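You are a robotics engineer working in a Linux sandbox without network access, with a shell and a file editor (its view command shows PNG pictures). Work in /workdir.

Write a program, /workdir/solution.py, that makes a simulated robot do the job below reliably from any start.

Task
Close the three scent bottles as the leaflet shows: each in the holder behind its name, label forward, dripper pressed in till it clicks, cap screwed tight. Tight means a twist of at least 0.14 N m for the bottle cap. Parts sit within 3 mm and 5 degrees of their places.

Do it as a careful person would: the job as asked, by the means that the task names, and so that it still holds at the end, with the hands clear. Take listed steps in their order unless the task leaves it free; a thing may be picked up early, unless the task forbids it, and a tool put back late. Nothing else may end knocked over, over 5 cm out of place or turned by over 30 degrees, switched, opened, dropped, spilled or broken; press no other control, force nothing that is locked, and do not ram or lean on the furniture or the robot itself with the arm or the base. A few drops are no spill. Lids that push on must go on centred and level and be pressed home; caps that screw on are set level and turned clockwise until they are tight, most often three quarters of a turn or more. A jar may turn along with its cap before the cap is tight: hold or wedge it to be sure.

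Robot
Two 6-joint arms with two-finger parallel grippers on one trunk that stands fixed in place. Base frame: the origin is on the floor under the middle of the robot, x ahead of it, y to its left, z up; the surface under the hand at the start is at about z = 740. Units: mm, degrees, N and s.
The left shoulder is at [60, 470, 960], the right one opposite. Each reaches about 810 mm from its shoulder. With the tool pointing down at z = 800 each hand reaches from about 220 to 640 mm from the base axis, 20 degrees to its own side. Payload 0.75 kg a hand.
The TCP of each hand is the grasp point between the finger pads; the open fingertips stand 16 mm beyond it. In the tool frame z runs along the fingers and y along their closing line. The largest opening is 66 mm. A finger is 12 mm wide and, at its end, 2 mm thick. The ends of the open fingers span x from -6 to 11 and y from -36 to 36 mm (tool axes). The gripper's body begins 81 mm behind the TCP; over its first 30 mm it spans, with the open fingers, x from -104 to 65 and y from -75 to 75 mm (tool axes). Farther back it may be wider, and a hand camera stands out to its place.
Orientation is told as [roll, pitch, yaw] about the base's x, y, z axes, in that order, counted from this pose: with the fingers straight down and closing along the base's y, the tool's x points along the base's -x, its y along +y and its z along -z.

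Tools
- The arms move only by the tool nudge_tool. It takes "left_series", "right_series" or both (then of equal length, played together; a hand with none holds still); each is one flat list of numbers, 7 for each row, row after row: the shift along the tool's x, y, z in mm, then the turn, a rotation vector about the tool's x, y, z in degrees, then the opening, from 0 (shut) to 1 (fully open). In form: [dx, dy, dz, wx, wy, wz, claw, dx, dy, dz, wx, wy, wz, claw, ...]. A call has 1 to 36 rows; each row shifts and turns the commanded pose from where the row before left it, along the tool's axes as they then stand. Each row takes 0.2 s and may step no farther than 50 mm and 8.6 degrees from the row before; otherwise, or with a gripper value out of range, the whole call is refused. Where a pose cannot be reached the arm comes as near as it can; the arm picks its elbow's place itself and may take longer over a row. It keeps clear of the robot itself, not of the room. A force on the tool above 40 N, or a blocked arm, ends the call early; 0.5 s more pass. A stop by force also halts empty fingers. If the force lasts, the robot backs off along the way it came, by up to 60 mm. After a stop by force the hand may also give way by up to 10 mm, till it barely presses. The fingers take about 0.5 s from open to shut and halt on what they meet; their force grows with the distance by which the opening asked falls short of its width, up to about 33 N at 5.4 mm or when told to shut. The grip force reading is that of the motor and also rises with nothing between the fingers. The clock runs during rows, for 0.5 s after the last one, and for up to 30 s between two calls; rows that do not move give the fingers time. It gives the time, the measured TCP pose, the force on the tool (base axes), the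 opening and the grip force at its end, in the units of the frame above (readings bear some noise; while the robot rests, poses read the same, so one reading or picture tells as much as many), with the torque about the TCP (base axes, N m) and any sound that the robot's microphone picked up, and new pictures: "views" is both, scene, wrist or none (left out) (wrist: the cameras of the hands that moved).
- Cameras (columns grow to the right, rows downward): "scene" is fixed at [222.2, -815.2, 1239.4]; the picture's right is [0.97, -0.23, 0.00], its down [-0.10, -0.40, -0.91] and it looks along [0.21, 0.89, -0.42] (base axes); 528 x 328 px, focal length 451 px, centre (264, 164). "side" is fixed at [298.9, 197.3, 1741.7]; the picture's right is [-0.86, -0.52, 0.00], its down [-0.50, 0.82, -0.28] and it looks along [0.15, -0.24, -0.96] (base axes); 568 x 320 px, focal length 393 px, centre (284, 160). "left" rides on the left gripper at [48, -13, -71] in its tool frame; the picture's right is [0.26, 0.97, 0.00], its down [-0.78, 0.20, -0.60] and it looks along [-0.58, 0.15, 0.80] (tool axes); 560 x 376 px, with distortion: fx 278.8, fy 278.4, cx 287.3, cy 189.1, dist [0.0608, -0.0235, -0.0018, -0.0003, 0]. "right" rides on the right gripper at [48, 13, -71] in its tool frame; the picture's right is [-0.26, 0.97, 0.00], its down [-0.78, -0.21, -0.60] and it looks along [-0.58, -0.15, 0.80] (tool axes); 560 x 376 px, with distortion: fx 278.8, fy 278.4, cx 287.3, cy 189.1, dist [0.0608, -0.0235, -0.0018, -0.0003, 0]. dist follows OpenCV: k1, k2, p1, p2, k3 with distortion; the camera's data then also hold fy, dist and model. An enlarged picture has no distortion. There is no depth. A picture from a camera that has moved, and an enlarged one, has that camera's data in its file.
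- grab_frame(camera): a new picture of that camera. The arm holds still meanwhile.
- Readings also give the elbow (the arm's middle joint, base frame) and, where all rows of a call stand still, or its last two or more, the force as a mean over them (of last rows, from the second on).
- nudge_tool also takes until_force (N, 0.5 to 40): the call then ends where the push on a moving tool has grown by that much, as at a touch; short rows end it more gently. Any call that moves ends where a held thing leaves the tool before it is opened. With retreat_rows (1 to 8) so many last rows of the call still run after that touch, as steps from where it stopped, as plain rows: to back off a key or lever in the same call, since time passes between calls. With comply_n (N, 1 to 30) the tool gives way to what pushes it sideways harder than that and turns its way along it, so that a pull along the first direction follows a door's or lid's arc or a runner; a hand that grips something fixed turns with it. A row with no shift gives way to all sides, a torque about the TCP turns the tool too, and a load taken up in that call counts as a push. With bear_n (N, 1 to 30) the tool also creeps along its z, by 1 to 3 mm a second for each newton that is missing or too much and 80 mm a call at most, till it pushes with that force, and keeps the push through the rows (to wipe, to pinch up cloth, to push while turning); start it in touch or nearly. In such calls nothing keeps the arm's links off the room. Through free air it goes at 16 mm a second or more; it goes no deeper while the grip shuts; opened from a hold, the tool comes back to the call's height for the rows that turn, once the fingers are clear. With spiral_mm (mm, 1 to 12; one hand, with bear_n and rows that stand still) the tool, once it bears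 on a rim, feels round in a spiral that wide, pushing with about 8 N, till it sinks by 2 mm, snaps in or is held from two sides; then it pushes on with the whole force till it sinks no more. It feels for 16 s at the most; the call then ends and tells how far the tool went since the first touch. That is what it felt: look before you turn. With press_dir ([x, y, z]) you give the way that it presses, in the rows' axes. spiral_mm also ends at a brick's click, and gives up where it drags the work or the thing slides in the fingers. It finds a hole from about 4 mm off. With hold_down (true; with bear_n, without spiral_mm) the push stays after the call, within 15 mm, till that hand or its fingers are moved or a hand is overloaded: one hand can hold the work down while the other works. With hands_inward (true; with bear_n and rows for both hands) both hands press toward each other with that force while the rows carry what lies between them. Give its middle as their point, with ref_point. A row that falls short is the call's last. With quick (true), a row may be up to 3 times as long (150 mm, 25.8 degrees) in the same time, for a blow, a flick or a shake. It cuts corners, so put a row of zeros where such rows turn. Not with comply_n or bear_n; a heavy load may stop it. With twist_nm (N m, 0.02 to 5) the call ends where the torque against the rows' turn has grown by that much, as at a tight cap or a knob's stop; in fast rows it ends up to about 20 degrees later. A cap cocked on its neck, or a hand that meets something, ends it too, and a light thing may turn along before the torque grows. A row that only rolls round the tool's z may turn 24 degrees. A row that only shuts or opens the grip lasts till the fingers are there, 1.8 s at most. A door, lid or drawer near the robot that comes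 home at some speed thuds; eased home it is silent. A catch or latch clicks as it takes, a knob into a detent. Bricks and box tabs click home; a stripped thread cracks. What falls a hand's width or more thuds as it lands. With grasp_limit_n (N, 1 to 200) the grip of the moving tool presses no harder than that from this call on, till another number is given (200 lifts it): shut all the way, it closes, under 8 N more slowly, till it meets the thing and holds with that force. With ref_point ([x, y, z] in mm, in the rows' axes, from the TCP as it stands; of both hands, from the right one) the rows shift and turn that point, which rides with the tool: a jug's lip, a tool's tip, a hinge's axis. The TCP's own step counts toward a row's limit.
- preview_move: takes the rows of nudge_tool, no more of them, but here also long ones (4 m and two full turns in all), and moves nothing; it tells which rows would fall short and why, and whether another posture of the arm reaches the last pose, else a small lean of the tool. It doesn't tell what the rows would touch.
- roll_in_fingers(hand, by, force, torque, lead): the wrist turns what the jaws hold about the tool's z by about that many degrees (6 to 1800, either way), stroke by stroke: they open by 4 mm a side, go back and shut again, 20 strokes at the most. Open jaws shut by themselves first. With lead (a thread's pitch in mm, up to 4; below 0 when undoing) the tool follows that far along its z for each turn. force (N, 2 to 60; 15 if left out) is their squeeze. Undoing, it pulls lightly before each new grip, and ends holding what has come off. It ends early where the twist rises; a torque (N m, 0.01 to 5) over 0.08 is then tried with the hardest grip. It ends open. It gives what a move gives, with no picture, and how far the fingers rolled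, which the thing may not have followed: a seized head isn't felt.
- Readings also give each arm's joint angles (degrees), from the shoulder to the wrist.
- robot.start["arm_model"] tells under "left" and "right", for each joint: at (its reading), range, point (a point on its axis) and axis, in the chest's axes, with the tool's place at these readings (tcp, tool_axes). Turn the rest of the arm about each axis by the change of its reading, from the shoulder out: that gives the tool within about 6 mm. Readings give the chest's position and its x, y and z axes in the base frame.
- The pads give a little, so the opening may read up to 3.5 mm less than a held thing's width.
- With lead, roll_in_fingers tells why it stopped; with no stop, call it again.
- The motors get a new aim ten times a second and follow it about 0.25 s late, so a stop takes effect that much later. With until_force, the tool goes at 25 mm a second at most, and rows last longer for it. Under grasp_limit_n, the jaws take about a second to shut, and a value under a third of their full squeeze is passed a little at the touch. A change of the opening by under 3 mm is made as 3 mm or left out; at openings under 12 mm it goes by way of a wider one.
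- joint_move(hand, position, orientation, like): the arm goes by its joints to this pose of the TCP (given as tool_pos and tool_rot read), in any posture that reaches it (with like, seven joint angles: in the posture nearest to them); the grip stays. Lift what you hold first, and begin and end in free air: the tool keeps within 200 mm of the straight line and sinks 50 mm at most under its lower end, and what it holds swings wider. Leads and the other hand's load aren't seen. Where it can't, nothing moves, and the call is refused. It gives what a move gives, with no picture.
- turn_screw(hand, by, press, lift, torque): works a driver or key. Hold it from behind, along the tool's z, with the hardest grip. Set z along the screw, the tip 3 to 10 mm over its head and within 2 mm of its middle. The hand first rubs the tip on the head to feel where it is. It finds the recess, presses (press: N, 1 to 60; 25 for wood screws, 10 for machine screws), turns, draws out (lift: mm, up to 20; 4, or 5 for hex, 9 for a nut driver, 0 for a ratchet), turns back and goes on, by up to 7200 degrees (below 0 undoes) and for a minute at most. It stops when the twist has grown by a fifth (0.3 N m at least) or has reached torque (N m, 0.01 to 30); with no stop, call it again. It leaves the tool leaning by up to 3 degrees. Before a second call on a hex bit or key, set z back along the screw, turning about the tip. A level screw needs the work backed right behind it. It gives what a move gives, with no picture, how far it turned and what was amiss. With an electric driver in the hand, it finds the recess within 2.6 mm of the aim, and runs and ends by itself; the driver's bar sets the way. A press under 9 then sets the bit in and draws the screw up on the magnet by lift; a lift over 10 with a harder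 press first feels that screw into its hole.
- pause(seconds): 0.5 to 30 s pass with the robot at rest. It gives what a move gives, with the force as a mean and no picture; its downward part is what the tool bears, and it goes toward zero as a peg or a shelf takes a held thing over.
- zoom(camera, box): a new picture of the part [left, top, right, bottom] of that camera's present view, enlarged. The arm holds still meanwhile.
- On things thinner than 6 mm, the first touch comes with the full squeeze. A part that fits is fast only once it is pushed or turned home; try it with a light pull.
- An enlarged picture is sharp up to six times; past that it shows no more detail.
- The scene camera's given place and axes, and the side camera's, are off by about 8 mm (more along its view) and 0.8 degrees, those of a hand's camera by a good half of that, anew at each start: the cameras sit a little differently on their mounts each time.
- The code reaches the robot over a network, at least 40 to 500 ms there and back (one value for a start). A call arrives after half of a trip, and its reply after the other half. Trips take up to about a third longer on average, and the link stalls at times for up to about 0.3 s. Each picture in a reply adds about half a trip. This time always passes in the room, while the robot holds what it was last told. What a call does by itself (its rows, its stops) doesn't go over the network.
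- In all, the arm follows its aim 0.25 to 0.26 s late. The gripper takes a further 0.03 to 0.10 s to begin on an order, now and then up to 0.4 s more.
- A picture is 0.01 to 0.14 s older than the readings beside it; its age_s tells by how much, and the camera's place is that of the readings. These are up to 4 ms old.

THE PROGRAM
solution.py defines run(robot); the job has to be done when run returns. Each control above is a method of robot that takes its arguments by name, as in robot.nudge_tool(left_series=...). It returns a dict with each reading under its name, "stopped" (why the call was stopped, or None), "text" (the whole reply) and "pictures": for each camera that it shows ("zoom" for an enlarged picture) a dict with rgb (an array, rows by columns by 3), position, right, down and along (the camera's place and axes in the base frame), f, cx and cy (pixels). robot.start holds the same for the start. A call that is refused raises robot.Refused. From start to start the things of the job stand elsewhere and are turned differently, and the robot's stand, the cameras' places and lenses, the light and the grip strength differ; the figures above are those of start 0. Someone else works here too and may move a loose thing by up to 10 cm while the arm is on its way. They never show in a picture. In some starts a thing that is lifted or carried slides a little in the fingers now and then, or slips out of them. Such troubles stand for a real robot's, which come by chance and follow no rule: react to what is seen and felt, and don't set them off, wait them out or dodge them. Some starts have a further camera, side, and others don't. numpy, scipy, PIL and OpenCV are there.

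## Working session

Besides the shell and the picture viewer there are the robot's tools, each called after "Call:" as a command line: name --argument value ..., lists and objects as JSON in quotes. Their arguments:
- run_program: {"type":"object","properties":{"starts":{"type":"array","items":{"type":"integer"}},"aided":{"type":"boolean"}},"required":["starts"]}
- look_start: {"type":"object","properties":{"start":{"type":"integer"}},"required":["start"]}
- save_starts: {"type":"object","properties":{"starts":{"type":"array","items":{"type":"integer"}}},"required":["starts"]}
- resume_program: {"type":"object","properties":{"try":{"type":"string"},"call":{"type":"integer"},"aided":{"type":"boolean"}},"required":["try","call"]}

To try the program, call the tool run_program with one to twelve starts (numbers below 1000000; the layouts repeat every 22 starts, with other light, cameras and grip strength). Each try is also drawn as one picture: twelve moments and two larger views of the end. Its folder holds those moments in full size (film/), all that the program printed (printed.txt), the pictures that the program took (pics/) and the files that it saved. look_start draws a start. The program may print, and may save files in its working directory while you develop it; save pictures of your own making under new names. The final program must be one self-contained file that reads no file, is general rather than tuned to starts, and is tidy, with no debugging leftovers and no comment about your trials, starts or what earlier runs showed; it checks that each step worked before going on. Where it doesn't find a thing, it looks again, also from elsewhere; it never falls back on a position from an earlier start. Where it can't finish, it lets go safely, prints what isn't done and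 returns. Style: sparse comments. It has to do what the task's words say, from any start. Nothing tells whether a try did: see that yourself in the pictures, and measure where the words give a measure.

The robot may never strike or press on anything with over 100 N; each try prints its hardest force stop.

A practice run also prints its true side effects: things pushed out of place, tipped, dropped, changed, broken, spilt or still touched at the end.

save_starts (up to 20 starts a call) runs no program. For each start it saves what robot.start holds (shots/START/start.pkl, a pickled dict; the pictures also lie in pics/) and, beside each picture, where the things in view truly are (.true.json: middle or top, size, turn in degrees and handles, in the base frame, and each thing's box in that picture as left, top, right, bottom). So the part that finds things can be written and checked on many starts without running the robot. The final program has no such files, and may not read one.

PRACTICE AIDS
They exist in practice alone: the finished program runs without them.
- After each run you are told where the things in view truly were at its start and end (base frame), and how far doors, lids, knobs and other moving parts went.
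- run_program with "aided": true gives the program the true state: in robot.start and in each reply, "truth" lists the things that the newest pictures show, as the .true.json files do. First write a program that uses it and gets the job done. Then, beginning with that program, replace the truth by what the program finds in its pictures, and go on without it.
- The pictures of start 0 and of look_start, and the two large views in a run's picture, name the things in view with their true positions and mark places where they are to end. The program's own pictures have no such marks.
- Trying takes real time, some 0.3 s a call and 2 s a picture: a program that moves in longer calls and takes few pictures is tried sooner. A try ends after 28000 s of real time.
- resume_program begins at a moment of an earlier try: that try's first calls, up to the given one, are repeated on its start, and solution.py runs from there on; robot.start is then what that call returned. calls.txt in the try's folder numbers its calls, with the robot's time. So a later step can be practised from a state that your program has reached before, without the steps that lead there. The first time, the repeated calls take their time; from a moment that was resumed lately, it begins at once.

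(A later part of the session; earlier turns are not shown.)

```bash
cd /workdir; cat src/g_plan.py
```

```text
# ---------------------------------------------------------------- planning

HEADINGS, TILTS, ALL_TILTS = np.arange(0, 360, 5.0), np.arange(15, 61, 5.0), np.arange(-45, 66, 5.0)
REGRIP_COST, AWKWARD_COST, FAR_OUT = 3.0, 8.0, (540, 600)
FOOTPRINTS = {"bottle": 32.0, "dripper": 15.0, "cap": 21.0}

# A point of the fingers, the tip, goes this high on a part's axis and this far short of it. Fallen parts are pinched.
CORNER = vec(8.5, 0, 16)
Grip = namedtuple("Grip", "height short opening width tip tilts", defaults=(CORNER, TILTS))
GRIPS = {"bottle": Grip(82.5, 2.0, 44, 20.5), "dripper": Grip(13.0, 2.5, 38, 18.9), "cap": Grip(9.0, 1.0, 46, 28.5)}
NARROW_GRIPS = {kind: GRIPS[kind]._replace(height=height, opening=opening, tilts=np.arange(0, 71, 5.0))
                for kind, height, opening in (("bottle", 85.0, 34), ("dripper", 14.0, 30), ("cap", 21.0, 40))}
PINCHES = {"bottle": [Grip(height, 0.0, opening, 38.0, vec(3.5, 0, 4), ALL_TILTS)
                      for height, opening in ((42, 64), (60, 55), (16, 55))],
           "dripper": [Grip(15.0, 0.0, 40, 18.9, vec(3.5, 0, 11.5), ALL_TILTS)],
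           "cap": [Grip(15.0, 0.0, 52, 28.5, vec(3.5, 0, 8), ALL_TILTS)]}

# A part is taken with the tool at a heading and tilt, and brought to a goal: at a pocket, or else on the table.
Move = namedtuple("Move", "cost part arm grip heading tilt goal slot")


def grasp_at(pose, heading, tilt, grip):
    """The tool's place and axes for gripping a part that has a pose."""
    R = tool_axes(heading, tilt)
    return pose(UP * grip.height) - grip.short * np.cross(R[..., 1], UP) - R @ grip.tip, R


class Obstacles:
    """Ceilings over everything that stands about, one for each safety margin."""
    MARGINS, COSTS = (4, 8, 14, 22), vec(0, 0.3, 1.2, 5, np.inf)

    def __init__(self, relief, bodies):
        self.cells = relief.cells
        heights = np.where(relief.heights > TABLE, relief.heights, 0).astype(np.float32)
        for solid in (solid for body in bodies for solid in body.solids()):
            patch = np.zeros(heights.shape, np.float32)
            outline = cv2.convexHull(self.cells(solid)[:, ::-1].astype(np.int32))
            cv2.fillConvexPoly(patch, outline, float(solid[:, 2].max()))
            heights = np.maximum(heights, patch)
        sizes = [2 * round(margin / relief.STEP) + 1 for margin in self.MARGINS]
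        discs = [cv2.getStructuringElement(cv2.MORPH_ELLIPSE, (size, size)) for size in sizes]
        self.ceilings = np.dstack([cv2.dilate(heights, disc) + margin for disc, margin in zip(discs, self.MARGINS)])

    def lift_needed(self, points):
        """For each margin, by how much each set of points would have to rise to keep it."""
        i, j = np.moveaxis(self.cells(points), -1, 0)
        return (self.ceilings[i, j] - points[..., 2:]).max(-2)

    def cost(self, points):
        return self.COSTS[(self.lift_needed(points) > 0).sum(-1)]


def pose_costs(arms, obstacles, p, R, opening):
    """For each arm, the cost of tool poses that are reached from above."""
    costs = np.array([np.maximum(arm.strain(p, R), arm.strain(p + 30 * UP, R)) for arm in arms])
    able = np.isfinite(costs).any(0)
    if able.any():
        points = hand_points(opening) @ np.swapaxes(R[able], 1, 2) + p[able][:, None]
        low = points[:, -len(HAND_BODY):, 2].min(1) < TABLE + 12
        costs[:, able] += np.where(low, np.inf, obstacles.cost(points))
    return costs


def grasp_costs(arms, obstacles, pose, grip):
    """The cost of each grasp of a part: by arm, tilt, and heading counted from the part's yaw."""
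    tilt, heading = np.meshgrid(grip.tilts, HEADINGS + pose.yaw, indexing="ij")
    costs = pose_costs(arms, obstacles, *grasp_at(pose, heading, tilt, grip), grip.opening)
    return (costs + np.minimum(((tilt - 25) / 22) ** 2, 2.5)).astype(np.float32)


def free_places(cell, obstacles, radius):
    grid = plane_grid((310, 640), cell.holder.pose.p[1] + vec(-245, 246), TABLE, 35).reshape(-1, 3)
    footprint = np.vstack([ring(r, 0, 24) for r in np.arange(radius, 0, -15.0)])
    return [place for place in grid if obstacles.cost(place + footprint) == 0]


def cheapest(costs):
    return np.unravel_index(costs.argmin(), costs.shape)


class Planner:
    """Finds the next move for one kind of part: straight to a pocket, or to a free spot for a better grip."""

    def __init__(self, cell, kind):
        self.cell, self.kind, self.spots = cell, kind, None

    def costs(self, pose, bodies):
        return grasp_costs(self.cell.arms, Obstacles(self.cell.relief, bodies), pose, GRIPS[self.kind])

    def free_spots(self):
        """Spots on the table, each with its grasp costs by the part's yaw and the costs of turning a part there."""
        if self.spots is None:
            obstacles = Obstacles(self.cell.relief, self.cell.others())
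            turned = np.add.outer(*[np.arange(len(HEADINGS))] * 2) % len(HEADINGS)
            self.spots = []
            for place in free_places(self.cell, obstacles, FOOTPRINTS[self.kind]):
                plain = grasp_costs(self.cell.arms, obstacles, standing(*place), GRIPS[self.kind])
                costs = np.moveaxis(plain[..., turned], 2, 0)
                self.spots.append((place, costs, (plain + costs).min((1, 2, 3))[turned[-np.arange(len(HEADINGS))]]))
        return self.spots

    def plan(self, part, slot):
        seat = self.cell.seat(self.kind, slot)
        start = self.costs(part.pose, self.cell.others(part))
        end = self.costs(seat, self.cell.others(part, slot=slot))
        if any(other.slot is None and other.covers(seat.p, 5) for other in self.cell.parts if other is not part):
            end += np.inf
        way = end.argmin(2)
        if self.kind != "bottle":
            end = end.min(2, keepdims=True)
        a, t, g = cheapest(start + end)
        goal = seat if self.kind == "bottle" else standing(*seat.p, HEADINGS[way[a, t]] - HEADINGS[g])
        best = (np.inf if part.doubtful else (start + end).min(), (a, t, g), goal, slot)
        for place, costs, turning in self.free_spots() if best[0] > REGRIP_COST + 1 else ():
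            onward = (costs + end).min((1, 2, 3))
            onward = np.minimum(onward, (turning + onward).min(1) + REGRIP_COST)
            total = (start + costs).min((1, 2, 3)) + onward + REGRIP_COST
            total += 0.002 * (norm(place - part.pose.p) + norm(place - seat.p))
            if total.min() < best[0]:
                k = total.argmin()
                best = (total[k], cheapest(start + costs[k]), standing(*place, HEADINGS[k]), None)
        cost, (a, t, g), goal, slot = best
        return Move(cost, part, self.cell.arms[a], GRIPS[self.kind], part.pose.yaw + HEADINGS[g], TILTS[t], goal, slot)

    def next_move(self):
        cell = self.cell
        loose = [part for part in cell.parts if part.kind == self.kind and part.slot is None and part.upright]
        slots = cell.open_seats(self.kind)
        moves = {(part, slot): self.plan(part, slot) for part in loose for slot in slots
                 if part.scent in (None, cell.order[slot])}
        shares = [[moves[pair] for pair in zip(loose, order) if pair in moves]
                  for order in itertools.permutations(slots)]
        share = min(shares, key=lambda share: sum(min(move.cost, 100) - 200 for move in share))
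        move = min(share, key=lambda move: move.cost, default=None)
        if move is None or not np.isfinite(move.cost):
            for part in loose:
                part.doubtful = True
            raise Trouble(f"no {self.kind} was found within reach")
        return move


def clearing_move(cell, part):
    """A move to open ground for a standing part that is hard to get at, or will be once the holder is filled."""
    seats = [cell.seat("bottle", slot) for slot in range(3) if part.kind != "bottle" or cell.done("bottle", slot)]
    filled = [Body(shape, seat.shifted(UP * z)) for seat in seats for shape, z in ((SHAPES["bottle"], 0), (CAP, 90))]
    later, usual = Obstacles(cell.relief, [cell.holder, *filled]), GRIPS[part.kind]
    if grasp_costs(cell.arms, later, part.pose, usual).min() < AWKWARD_COST:
        return None
    now = Obstacles(cell.relief, cell.others(part))
    places = [place for place in free_places(cell, now, FOOTPRINTS[part.kind])
              if grasp_costs(cell.arms, later, standing(*place), usual).min() < REGRIP_COST]
    best = None
    for grip, extra in ((usual, 0), (NARROW_GRIPS[part.kind], 4)):
        start = grasp_costs(cell.arms, now, standing(*part.pose.p), grip) + extra
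        for place in places if np.isfinite(start).any() else ():
            end = grasp_costs(cell.arms, now, standing(*place), grip)
            total = start + end.min(2, keepdims=True) + 0.004 * norm(place - part.pose.p)
            if total.min() < (best.cost if best else np.inf):
                a, t, g = cheapest(total)
                goal = standing(*place, part.pose.yaw + HEADINGS[end[a, t].argmin()] - HEADINGS[g])
                best = Move(total.min(), part, cell.arms[a], grip, HEADINGS[g], grip.tilts[t], goal, None)
    return best


class Righting:
    """Finds the first move of the cheapest way to stand a fallen part up. The move's goal is a pose of the tool.

    Tilting the hand changes the part's lean by as much. Where that is not enough, it is laid down elsewhere first."""

    def __init__(self, cell, part):
        self.arms, self.part = cell.arms, part
        self.obstacles = Obstacles(cell.relief, cell.others(part))
        self.places = free_places(cell, self.obstacles, max(FOOTPRINTS[part.kind], 0.45 * part.shape.height))
        self.leans = np.unique(np.outer((-1, 1), LEANS[part.kind]))
        angles = np.add.outer(self.leans, ALL_TILTS)
        errors = wrap(np.subtract.outer(angles, angles))
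        self.mismatch = np.where(np.abs(errors) < 14, (errors / 4) ** 2, np.inf)

    def costs(self, grip):
        """Grasp costs by lean, place, arm, tilt and heading."""
        tables = {lean: [grasp_costs(self.arms, self.obstacles, resting(self.part.kind, place, 0, lean), grip)
                         for place in self.places] for lean in LEANS[self.part.kind]}
        return np.array([tables[abs(lean)] for lean in self.leans])

    def remaining(self, costs):
        """The cost of what is still to do, by lean, place and heading."""
        to_do = np.where(self.leans == 0, 0, np.inf)[:, None, None] + np.zeros((len(self.places), len(HEADINGS)))
        for _ in range(2):
            ends = (costs + to_do[:, :, None, None]).min((1, 4))
            onward = (self.mismatch[:, None] + ends.swapaxes(0, 1)[:, None]).min((3, 4))
            to_do = np.minimum(to_do, (costs + onward[:, None, :, :, None]).min((2, 3)) + 2 * REGRIP_COST)
            to_do = np.minimum(to_do, np.roll(to_do[::-1], len(HEADINGS) // 2, 2))
        distances = norm(np.array(self.places) - self.part.centre)[:, None]
        return to_do + 0.5 * np.minimum(to_do, 40).mean(2, keepdims=True) + 0.003 * distances

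    def best_move(self, grip, ends):
        """The jaws straighten a part that lies a little askew. A small one may be gripped any way, only to move it."""
        part, leans = self.part, self.leans
        start, best_ends = grasp_costs(self.arms, self.obstacles, part.pose, grip), ends.min((1, 4)).swapaxes(0, 1)
        options = []
        for g, heading in enumerate(HEADINGS):
            lean = np.abs(leans - part.pose.lean * (1 if abs(wrap(heading)) < 90 else -1)).argmin()
            askew = abs(wrap(heading, 180)) * part.sided
            total = start[:, :, g, None, None] + self.mismatch[lean] + best_ends[:, None] + min(askew / 6, 4) ** 2
            if askew > 20:
                total[:, :, (np.arange(len(leans)) != lean) | (part.kind == "bottle")] = np.inf
            options.append((total.min(), heading, cheapest(total)))
        cost, heading, (a, t, lean, end_t) = min(options, key=lambda option: option[0])
        s, g = cheapest(ends[lean, :, a, end_t])
        goal = resting(part.kind, self.places[s], HEADINGS[g], leans[lean])
        p, R = grasp_at(goal, HEADINGS[g], ALL_TILTS[end_t], grip)
        note("righting", part.kind, part.centre, part.pose.lean, part.pose.yaw, "cost", cost, grip.height, self.arms[a].side, heading, ALL_TILTS[t], "->", self.places[s], HEADINGS[g], ALL_TILTS[end_t], leans[lean])
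        return Move(cost, part, self.arms[a], grip, part.pose.yaw + heading, ALL_TILTS[t], Pose(R, p), None)

    def next_move(self):
        to_do = None
        for grip in PINCHES[self.part.kind] if self.places else ():
            costs = self.costs(grip)
            to_do = self.remaining(costs) if to_do is None else to_do
            move = self.best_move(grip, costs + to_do[:, :, None, None])
            if np.isfinite(move.cost):
                return move
        return None


def easiest_spot(cell, arm):
    """Where on the table the held part is best stood, with the grip that it has."""
    part, hold = arm.held, arm.grasp.inv()
    obstacles = Obstacles(cell.relief, cell.others(part))
    R = turn(np.outer(HEADINGS, UP))
    options = [(np.inf, None)]
    for place in free_places(cell, obstacles, FOOTPRINTS[part.kind]):
        costs = pose_costs([arm], obstacles, place + R @ hold.p, R @ hold.R, arm.opening + 20)[0]
        options.append((costs.min() + 0.01 * norm(place - arm.pose.p), standing(*place, HEADINGS[costs.argmin()])))
    _, goal = min(options, key=lambda option: option[0])
    if goal is None:
        raise Trouble(f"there is no room to stand a {part.kind}")
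    return goal


def carry_way(arm, obstacles, start, goal, turning):
    """Poses of the held part from above its start to above a goal: low, and not far out at the edge of reach."""
    hold = arm.grasp.inv()
    R = turn(np.outer(np.linspace(start.yaw, start.yaw + turning, 31), UP))
    load = np.vstack([hold(hand_points(arm.opening)), arm.held.shape.points[::3]]) @ np.swapaxes(R, 1, 2)
    first, last = (np.r_[pose.p[:2], max(start.p[2], goal.p[2])] for pose in (start, goal))
    grid = (first + last) / 2 + box(*[np.arange(-140, 141, 35)] * 2, (0,))

    def along(corners, shares):
        lengths = np.r_[0, np.cumsum(norm(np.diff(corners, axis=0)) + 0.01)]
        return np.array([np.interp(shares * lengths[-1], lengths, c) for c in corners.T]).T, lengths[-1]

    best = (np.inf, None, 0)
    for vias in [*grid[:, None], *itertools.permutations(grid.reshape(9, 9, 3)[::2, ::2].reshape(-1, 3), 2)]:
        corners = np.array([first, *vias, last])
        places, length = along(corners, np.linspace(0, 1, len(R)))
        cost = length * (0.2 + 0.6 * ramp(places[:, 0], *FAR_OUT).mean()) + 10 * len(vias)
        if cost < best[0]:
            lift = UP * max(obstacles.lift_needed(load + places[:, None])[:, 2].max(), 0)
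            cost += 2 * lift[2] + 10 * min(arm.strain(places + lift + R @ hold.p, R @ hold.R).max(), 50)
            best = min(best, (cost, corners + lift, length), key=lambda way: way[0])
    _, corners, length = best
    note("way", corners.round(), best[0])
    shares = np.r_[0, eased(int(1.5 * max(length / 18, abs(turning) / 6)) + 2)]
    return [standing(*place, start.yaw + turning * s) for place, s in zip(along(corners, shares)[0], shares)]


def stroke_plan(cell, cap):
    """The arm, tilt, first heading and length of the strokes that turn a cap on its bottle."""
    obstacles = Obstacles(cell.relief, cell.others(slot=cap.slot))
    costs = grasp_costs(cell.arms, obstacles, standing(*cap.pose.p), GRIPS["cap"]) + TILTS[:, None] / 30
    plans = []
    for steps in (4, 6, 9, 12, 15, 18):
        worst = np.max([np.roll(costs, k, 2) for k in range(steps + 1)], 0)
        a, t, g = cheapest(worst)
        plans.append((worst.min() + 25 / steps, cell.arms[a], TILTS[t], HEADINGS[g], 5 * steps))
    cost, *plan = min(plans, key=lambda plan: plan[0])
    note("strokes", cost, plan[0].side, *plan[1:])
    if not np.isfinite(cost):
        raise Trouble("the cap is out of reach")
    return plan
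```

```bash
cd /workdir; cat src/h_work.py
```

```text
# ---------------------------------------------------------------- the job

# How far above its seat a part is clear of what it goes into, and how far above it may rest when it is in.
ENTRY = {"bottle": HOLDER_HEIGHT - POCKET_FLOOR, "dripper": BOTTLE_HEIGHT - DRIPPER_HOME, "cap": 13.5}
RESTING = {"bottle": 3.5, "dripper": 6.0, "cap": 5.0}
NUDGES = vec((0, 0, 0), (0, 0, 0), (-1.2, 0, 0), (1.2, 0, 0), (0, 1.2, 0), (0, -1.2, 0))
FLANGE_TOP, ASTRIDE = 18.0, Grip(22.5, 0.5, 28, 12.0)
GRIP_FORCE, FIRM_PUSH, TIGHT_TWIST = 40, 27, 0.26
BOTTLE_TOP = box((-24, 24), (-24, 24), (58, 130))


class Worker:
    def __init__(self, cell):
        self.cell = cell

    # looking

    def look(self, arm, part, doubt):
        """Measure a part's place afresh; doubt is how far off (mm) it may be."""
        if part.slot is not None and part.kind != "bottle":
            return self.gauge(arm, part, doubt)
        view = arm.snap(part.surroundings(8 + doubt))
        before = part.pose
        part.loosen((0, 0, min(doubt, 4) * part.sided, doubt, doubt, min(doubt, 1.5)))
        spins = (0, -6, 6) if part.sided else (0,)
        shifts = box(*[(0, -1.3 * doubt, 1.3 * doubt)] * 2, (0,))
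        starts = [before.turned(UP * spin, part.centre).shifted(shift) for spin in spins for shift in shifts]
        best_fit([view], part, starts, (doubt / 2 + 2, 2.5, 2, 1.5, 1, 1), self.cell.others(part))
        note("look", part.kind, desc(part.pose), "moved", part.pose.p - before.p, part.match, part.seen)
        shot([view], [part])
        if part.match < 0.45 or part.seen < 20:
            raise Trouble(f"a {part.kind} is not where it was")

    def gauge(self, arm, part, doubt):
        """Measure a dripper or cap together with the bottle that it sits on."""
        bottle = self.cell.placed("bottle", part.slot)
        view = arm.snap(bottle.pose(BOTTLE_TOP))
        camera, view.slack = view.pose, vec(0, 0, 0, 2, 2, 0)
        bottle.loosen((0, 0, 2, 0, 0, 0))
        part.loosen((1, 1, 0, 0.2, 0.2, 3))
        under, yaw, fits = bottle.pose, part.pose.yaw, []
        for height in self.height(part) + vec(0, -2.5, 2.5):
            view.pose, bottle.pose, part.pose = camera, under, standing(*under(UP * height), yaw)
            adjust([view], [part, bottle], (doubt + 2, 2.5, 1.5, 1, 0.7), self.cell.others(slot=part.slot))
            fits.append((part.match, part.pose, bottle.pose, view.pose))
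            if part.match > 0.7:
                break
        part.match, part.pose, bottle.pose, view.pose = max(fits, key=lambda fit: fit[0])
        shot([view], [part, bottle])
        for body in self.cell.parts:
            if body.slot == part.slot:
                body.pose = body.pose.shifted(camera.p - view.pose.p)
        note("gauge", part.kind, self.height(part), desc(part.pose), camera.p - view.pose.p, part.match, part.seen, bottle.match)
        if part.match < 0.4:
            raise Trouble(f"a {part.kind} is not on its bottle")

    def height(self, part):
        return part.pose.p[2] - self.cell.placed("bottle", part.slot).pose.p[2]

    def check_grip(self, arm, bottle=None):
        """Measure how the held part sits in the fingers, and with it the bottle that it goes onto."""
        part = arm.held
        pose = arm.pose @ arm.grasp
        corners = pose(box(*zip(part.shape.points.min(0) - vec(12, 12, 16), part.shape.points.max(0) + 12)))
        view = arm.snap(corners if bottle is None else np.vstack([corners, bottle.pose(BOTTLE_TOP)]))
        if abs(arm.opening - GRIPS[part.kind].width) > 3.5:
            raise Trouble(f"a {part.kind} is not in the fingers as it should be")
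        tool, axes = arm.pose, turn(UP * arm.attitude[0])
        part.pose = tool @ arm.grasp
        part.loosen((0.5, 3, 1.5 * (part.kind == "bottle"), 2, 0.4, 2), arm.grasp.inv()(CORNER), axes)
        starts = [part.pose.turned(axes[:, 1] * swing, tool(CORNER)).shifted(axes @ slide)
                  for swing in (0, -6, 6, -14, 14) for slide in box((0, -4, 4), (0,), (0, -4, 4, -8, -12))]
        best_fit([view], part, starts, (3, 2, 1.5, 1, 0.7), self.cell.others(part))
        note("grip", part.kind, desc(part.pose), "slid", part.pose.p - arm.pose(arm.grasp.p), part.match, part.seen, arm.opening, arm.grip)
        if part.match < 0.5:
            shot([view], [part])
            raise Trouble(f"a {part.kind} has shifted in the fingers")
        swing = norm(turn_of((tool @ arm.grasp).R @ part.pose.R.T))
        arm.grasp = tool.inv() @ part.pose
        if swing > 10:
            raise Trouble(f"a {part.kind} has turned in the fingers")
        if bottle:
            before = bottle.pose
            bottle.loosen((0, 0, 2, 2, 2, 0))
            adjust([view], [bottle], (4, 3, 2, 1.5, 1, 0.7), self.cell.others(bottle))
            note("  under it", bottle.pose.p, bottle.pose.p - before.p, bottle.match, bottle.seen)
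            if bottle.match < 0.5:
                bottle.pose = before
        shot([view], [part] + [bottle] * bool(bottle))

    def label_agrees(self, move):
        """Read a bottle's label from close by before it goes to a pocket."""
        cell, arm, bottle = self.cell, move.arm, move.part
        cell.travel(arm, cell.aimed(arm, bottle.centre, move.heading, min(move.tilt, 30), TRAVEL_HEIGHT, (20, 0, 16)))
        arm.set_opening(MAX_OPENING)
        self.look(arm, bottle, 6)
        yaw = bottle.pose.yaw
        read_label(bottle, [Sighting(arm.snap(), cell.holder)], cell.others(bottle))
        same_face = abs(wrap(bottle.pose.yaw - yaw)) < 45
        bottle.doubtful = same_face and bottle.scent is None
        return same_face and bottle.scent == cell.order[move.slot]

    # handling

    def close_in(self, arm, part, heading, tilt, grip):
        """With the open fingers round a part, bring them to the grip's place."""
        for _ in range(3):
            self.look(arm, part, 2)
            p, R = grasp_at(part.pose, heading, tilt, grip)
            shift, _ = arm.miss(Pose(R, p), grip.tip)
            level, height = (0.8, 0.5) if part.kind == "dripper" else (1.2, 1.0)
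            if norm(shift[:2]) > 1.6 * level or abs(shift[2]) > 1.6 * height:
                arm.settle(Pose(R, p), grip.tip, level, height, 1.2)
            if norm(shift) < 3:
                break

    def reach(self, arm, part, heading, tilt, grip):
        """Bring the open fingers down round a part."""
        def target(above):
            p, R = grasp_at(part.pose.shifted(UP * above), heading, tilt, grip)
            return Pose(R, p)

        above = 16 + part.pose(part.shape.points)[:, 2].max() - target(0)(FINGER[:2])[:, 2].min()
        self.cell.travel(arm, target(above))
        arm.set_opening(grip.opening)
        self.look(arm, part, 6)
        if norm(arm.miss(target(above), grip.tip)[0][:2]) > 3:
            arm.move(target(above), 6)
        arm.move(target(1 if part.upright else 4), 6)
        self.close_in(arm, part, heading, tilt, grip)

    def take(self, move):
        arm, part, grip = move.arm, move.part, move.grip
        self.reach(arm, part, move.heading, move.tilt, grip)
        arm.set_opening(0, grasp_limit_n=GRIP_FORCE)
        if arm.opening < 8:
            raise Trouble(f"the fingers have missed a {part.kind}")
        grasp = arm.pose.inv() @ part.pose
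        arm.held, arm.grasp = part, grasp.shifted(vec(0, -grasp(UP * grip.height)[1], 0))

    def carry(self, arm, goal):
        """Take the held part to a pose: low over the table if it is upright, else high over everything."""
        part, hold, now = arm.held, arm.grasp.inv(), arm.pose @ arm.grasp
        if max(now.lean, goal.lean) > 20:
            return arm.travel(goal @ hold, TRAVEL_HEIGHT - 20 + norm(arm.grasp(part.shape.points)).max())
        start = standing(*now.p, now.yaw)
        first, last = (wrap((pose @ hold).yaw + 45 * arm.sign) for pose in (start, goal))
        obstacles = Obstacles(self.cell.relief, self.cell.others(part))
        way = [arm.pulled_in(pose @ hold, 599) for pose in carry_way(arm, obstacles, start, goal, last - first)]
        arm.lift(way[0], 12)
        arm.check(arm.follow(way + arm.line(goal @ hold, 8, way[-1])))

    def hover(self, arm, goal, bottle=None):
        """Carry the held part to a pose in free air; again, if it has slid in the fingers on the way."""
        for _ in range(3):
            before = arm.grasp
            self.carry(arm, goal)
            self.check_grip(arm, bottle)
            if norm(arm.grasp.p - before.p) < 4 and norm(turn_of(arm.grasp.R @ before.R.T)) < 4:
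                break

    def release(self, arm, opening, push=2.0):
        arm.held = None
        arm.relax(push)
        arm.set_opening(opening)

    def set_down(self, arm, goal):
        part = arm.held
        self.hover(arm, goal.shifted(UP * 16))
        if arm.lower(goal @ arm.grasp.inv(), arm.grasp.p, 2.0, -8.0, 1.5) > 7:
            raise Trouble(f"something is in the way of a {part.kind}")
        part.pose = standing(*arm.pose(arm.grasp.p), goal.yaw)
        self.release(arm, GRIPS[part.kind].opening)
        self.look(arm, part, 3)
        part.doubtful = False

    def insert(self, arm, slot, yaw):
        """Bring the held part into its pocket or onto its bottle, till it rests there."""
        part, cell = arm.held, self.cell
        bottle, entry = cell.placed("bottle", slot), ENTRY[part.kind]

        def target(above, nudge=NUDGES[0]):
            shift = UP * above + turn(UP * arm.attitude[0]) @ nudge
            return standing(*(cell.seat(part.kind, slot).p + shift), yaw) @ arm.grasp.inv()

        self.hover(arm, standing(*(cell.seat(part.kind, slot).p + UP * (entry + 16)), yaw), bottle)
        arm.lower(target(0), arm.grasp.p, entry, entry + 5)
        for attempt, nudge in enumerate(NUDGES):
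            self.check_grip(arm, bottle)
            caught = part.kind == "cap" and attempt > 0 and bottle.match < 0.5
            if caught:
                gap = arm.lower(arm.pose.shifted(-UP * (entry + 5)), arm.grasp.p, -50)
            else:
                gap = arm.lower(target(0, nudge), arm.grasp.p, entry, tolerance=0.35 if part.kind == "dripper" else 0.5)
            note("inserted", part.kind, gap, caught)
            if caught or gap < RESTING[part.kind]:
                part.pose, part.slot = standing(*(cell.seat(part.kind, slot).p + UP * gap), yaw), slot
                return
            arm.lift(target(entry + 6), 4)
        raise Trouble(f"a {part.kind} would not go in")

    def transfer(self, move):
        arm, part = move.arm, move.part
        note("MOVE", part.kind, desc(part.pose), move.cost, arm.side, wrap(move.heading), move.tilt, desc(move.goal), move.slot)
        if part.kind == "bottle" and move.slot is not None and not self.label_agrees(move):
            return
        self.take(move)
        self.check_grip(arm)
        arm.lift(arm.pose.shifted(UP * 20), 6)
        self.check_grip(arm)
        if move.slot is None:
            return self.set_down(arm, move.goal)
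        arm.clicked = False
        self.insert(arm, move.slot, move.goal.yaw)
        if part.kind == "dripper":
            return self.press(arm, part, (6, 9, 12, 15, 18))
        self.release(arm, move.grip.opening)
        if part.kind == "bottle":
            self.check_seated(arm, part)

    def turn_over(self, move):
        """Move a fallen part as planned, then look how everything has come to rest."""
        arm, grip = move.arm, move.grip
        self.take(move)
        self.carry(arm, move.goal.shifted(UP * 22) @ arm.grasp)
        arm.lower(move.goal, grip.tip, 2.0, -10.0, 1.5)
        self.release(arm, grip.opening, 0)
        self.cell.relief = None

    # making fast

    def check_seated(self, arm, bottle):
        self.look(arm, bottle, 3)
        off = self.cell.seat("bottle", bottle.slot).inv() @ bottle.pose
        note("seated", desc(off))
        if np.abs(off.p).max() > 3 or abs(off.yaw) > 5:
            raise Trouble("a bottle does not sit in its pocket")
        bottle.pose, bottle.home = bottle.pose.shifted(-UP * off.p[2]), True

    def press(self, arm, dripper, forces):
        """Push the gripped dripper straight down, harder and harder, till it clicks."""
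        start, q, sideways = arm.pose, arm.q + arm.band(arm.q)[1] * vec(0, 1, 1, 0, 0, 0), np.zeros(3)
        force = 0
        for force in forces:
            if arm.clicked or arm.send([q + arm.give(q, sideways - UP * force)], still=1):
                break
            sideways += vec(0.35, 0.35, 0) * arm.miss(start, CORNER)[0]
            note("press", force, -arm.miss(start, CORNER)[0], arm.force, arm.clicked)
        self.release(arm, 44, 6.0)
        arm.lift(arm.pose.shifted(UP * 10), 5)
        self.look(arm, dripper, 2)
        proud = self.height(dripper) - DRIPPER_HOME
        dripper.home = proud < 2 if arm.clicked else (force >= FIRM_PUSH and proud < 0.8)

    def press_again(self, dripper):
        """Press on the dripper's flange from above, with its nozzle between the fingertips."""
        obstacles = Obstacles(self.cell.relief, self.cell.others(slot=dripper.slot))
        a, t, g = cheapest(grasp_costs(self.cell.arms, obstacles, standing(*dripper.pose.p), ASTRIDE))
        arm = self.cell.arms[a]
        self.reach(arm, dripper, HEADINGS[g], TILTS[t], ASTRIDE)
        arm.set_opening(ASTRIDE.width)
        arm.clicked = False
        p, R = grasp_at(dripper.pose, HEADINGS[g], TILTS[t], ASTRIDE._replace(height=FLANGE_TOP))
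        gap = arm.lower(Pose(R, p), CORNER, 2.0, -3.0, 0.7)
        note("astride", gap, arm.opening)
        hardest = FIRM_PUSH if self.height(dripper) < DRIPPER_HOME + 0.8 else FIRM_PUSH + 9
        self.press(arm, dripper, range(9, hardest + 1, 3) if gap > -2.3 else ())

    def stroke(self, arm, cap, length, free, careful):
        """Turn the gripped cap clockwise, step by step. Returns the most twist felt beyond that of free running."""
        start, angle, most, twist = arm.pose, 0.0, 0.0, 0.0
        low = self.height(cap) < CAP_TIGHT + 4
        while angle < length - 2 and most < TIGHT_TWIST:
            step = 3 if careful else 15 if not low else 8 if twist < 0.08 else 4
            angles = angle + step * np.linspace(0.2, 1, 5)
            poses = [start.turned(-UP * a, cap.pose.p).shifted(-UP * THREAD_PITCH * a / 360) for a in angles]
            arm.check(arm.follow(poses, -UP * 4, learn=False))
            angle = angles[-1]
            felt = [torque for at, torque in free if abs(at - angle) <= 15]
            twist = arm.torque[2] - (np.clip(np.median(felt), 0.05, 0.35) if felt else 0.15)
            most = max(most, twist)
            trace(arm.torque[2])
            if not low:
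                free.append((angle, arm.torque[2]))
        note("stroke", self.height(cap), most, traced(), arm.opening, arm.grip, arm.pose(CORNER) - poses[-1](CORNER))
        return most

    def screw(self, cap):
        """Turn a cap stroke by stroke till the twist rises, twice, with the cap down on its bottle."""
        grip = GRIPS["cap"]
        arm, tilt, first, length = stroke_plan(self.cell, cap)
        self.reach(arm, cap, first, tilt, grip)
        free, firm, idle, lowest = [], 0, 0.0, self.height(cap)
        while idle < 450:
            angle = length if self.height(cap) > CAP_TIGHT + 2 else min(length, 45)
            arm.set_opening(0, grasp_limit_n=GRIP_FORCE)
            if abs(arm.opening - grip.width) > 3:
                raise Trouble("the cap is not between the fingers")
            twist = self.stroke(arm, cap, angle, free, firm > 0)
            self.release(arm, grip.opening, 0)
            turned = wrap(arm.attitude[0] - first)
            headings = first + turned * (1 - eased(int(abs(turned) / 6) + 2))
            arm.check(arm.follow([Pose(R, p) for p, R in zip(*grasp_at(cap.pose, headings, tilt, grip))]))
            self.close_in(arm, cap, first, tilt, grip)
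            idle, lowest = (0.0, self.height(cap)) if self.height(cap) < lowest - 0.5 else (idle + angle, lowest)
            firm += self.height(cap) < CAP_TIGHT + 3 and twist > (TIGHT_TWIST if idle < 200 else 0.17)
            if firm == 2:
                cap.home = True
                return
        raise Trouble("a cap does not go down on its thread")

    # the whole

    def step(self, kind):
        """Do the next thing for a kind of part. Parts of any kind that lie fallen or shut in are seen to first."""
        cell = self.cell
        for part in cell.parts:
            if part.kind == kind and part.slot is not None and not part.home:
                return self.screw(part) if kind == "cap" else self.press_again(part)
        for part in cell.parts:
            if part.slot is None:
                move = clearing_move(cell, part) if part.upright else Righting(cell, part).next_move()
                if move:
                    return self.transfer(move) if part.upright else self.turn_over(move)
        self.transfer(Planner(cell, kind).next_move())

    def put_back(self, arm):
        """Stand the held part on a free spot, or else let it straight down till it rests on something."""
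        with suppress(*FAILURES):
            arm.lift(arm.pose.shifted(UP * 15), 5)
            self.check_grip(arm)
        for _ in range(2):
            with suppress(*FAILURES):
                self.hover(arm, easiest_spot(self.cell, arm).shifted(UP * 25))
                break
        if arm.opening > 4:
            bottom = (arm.pose @ arm.grasp)(arm.held.shape.points)[:, 2].min()
            arm.lower(arm.pose.shifted(UP * (TABLE - bottom)), CORNER, -50, -8.0)

    def let_go(self):
        """Put down whatever is held, and open the hands."""
        for arm in self.cell.arms:
            arm.read(self.cell.robot.pause(seconds=0.5))
            if arm.held and arm.held.slot is None and arm.opening > 4:
                with suppress(*FAILURES):
                    self.put_back(arm)
            if arm.claw < 0.3:
                self.release(arm, max(arm.opening + 15, 44), 0)

    def work(self, kind):
        """Make all parts of a kind fast. After any trouble, look round afresh."""
        cell, troubles = self.cell, 0
        for _ in range(40):
            if not cell.due(kind) or troubles > 7:
                return
            try:
                checkpoint(self)
                if cell.relief is None:
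                    cell.survey()
                self.step(kind)
            except FAILURES as trouble:
                note("TROUBLE", repr(trouble))
                print("Looking again:", trouble)
                self.let_go()
                troubles, cell.relief = troubles + 1, None


def report(cell):
    undone = [f"{SCENTS[scent]} {kind}" for kind in KINDS for slot, scent in enumerate(cell.order or range(3))
              if not cell.done(kind, slot)]
    print("Not done: " + ", ".join(undone) if undone else "All three bottles are in the holder and closed.")


def run(robot):
    cell = Cell(robot)
    worker = Worker(cell)
    try:
        cell.prepare()
        for kind in KINDS:
            worker.work(kind)
    except FAILURES as trouble:
        print("Stopped:", trouble)
        with suppress(*FAILURES):
            worker.let_go()
    for arm in cell.arms:
        with suppress(*FAILURES):
            cell.park(arm)
    report(cell)
```

```bash
cd /workdir; python3 dev/final.py -w; wc -l solution.py; grep -n "note(\|shot(\|trace(\|keep(\|checkpoint(\|open(" solution.py | head; cp solution.py bak/solution_v030_final.py; df -h /workdir | tail -1
```

```text
unused name STEP 1128
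unused name BASE_FRONT 1129
unused name BASE_TOP 1129
unused name MARGINS 1363
unused name COSTS 1363
undefined set()
1985 lines; 0 over 120
1984 solution.py
/dev/vda        252G   12G   70G  15% /
```

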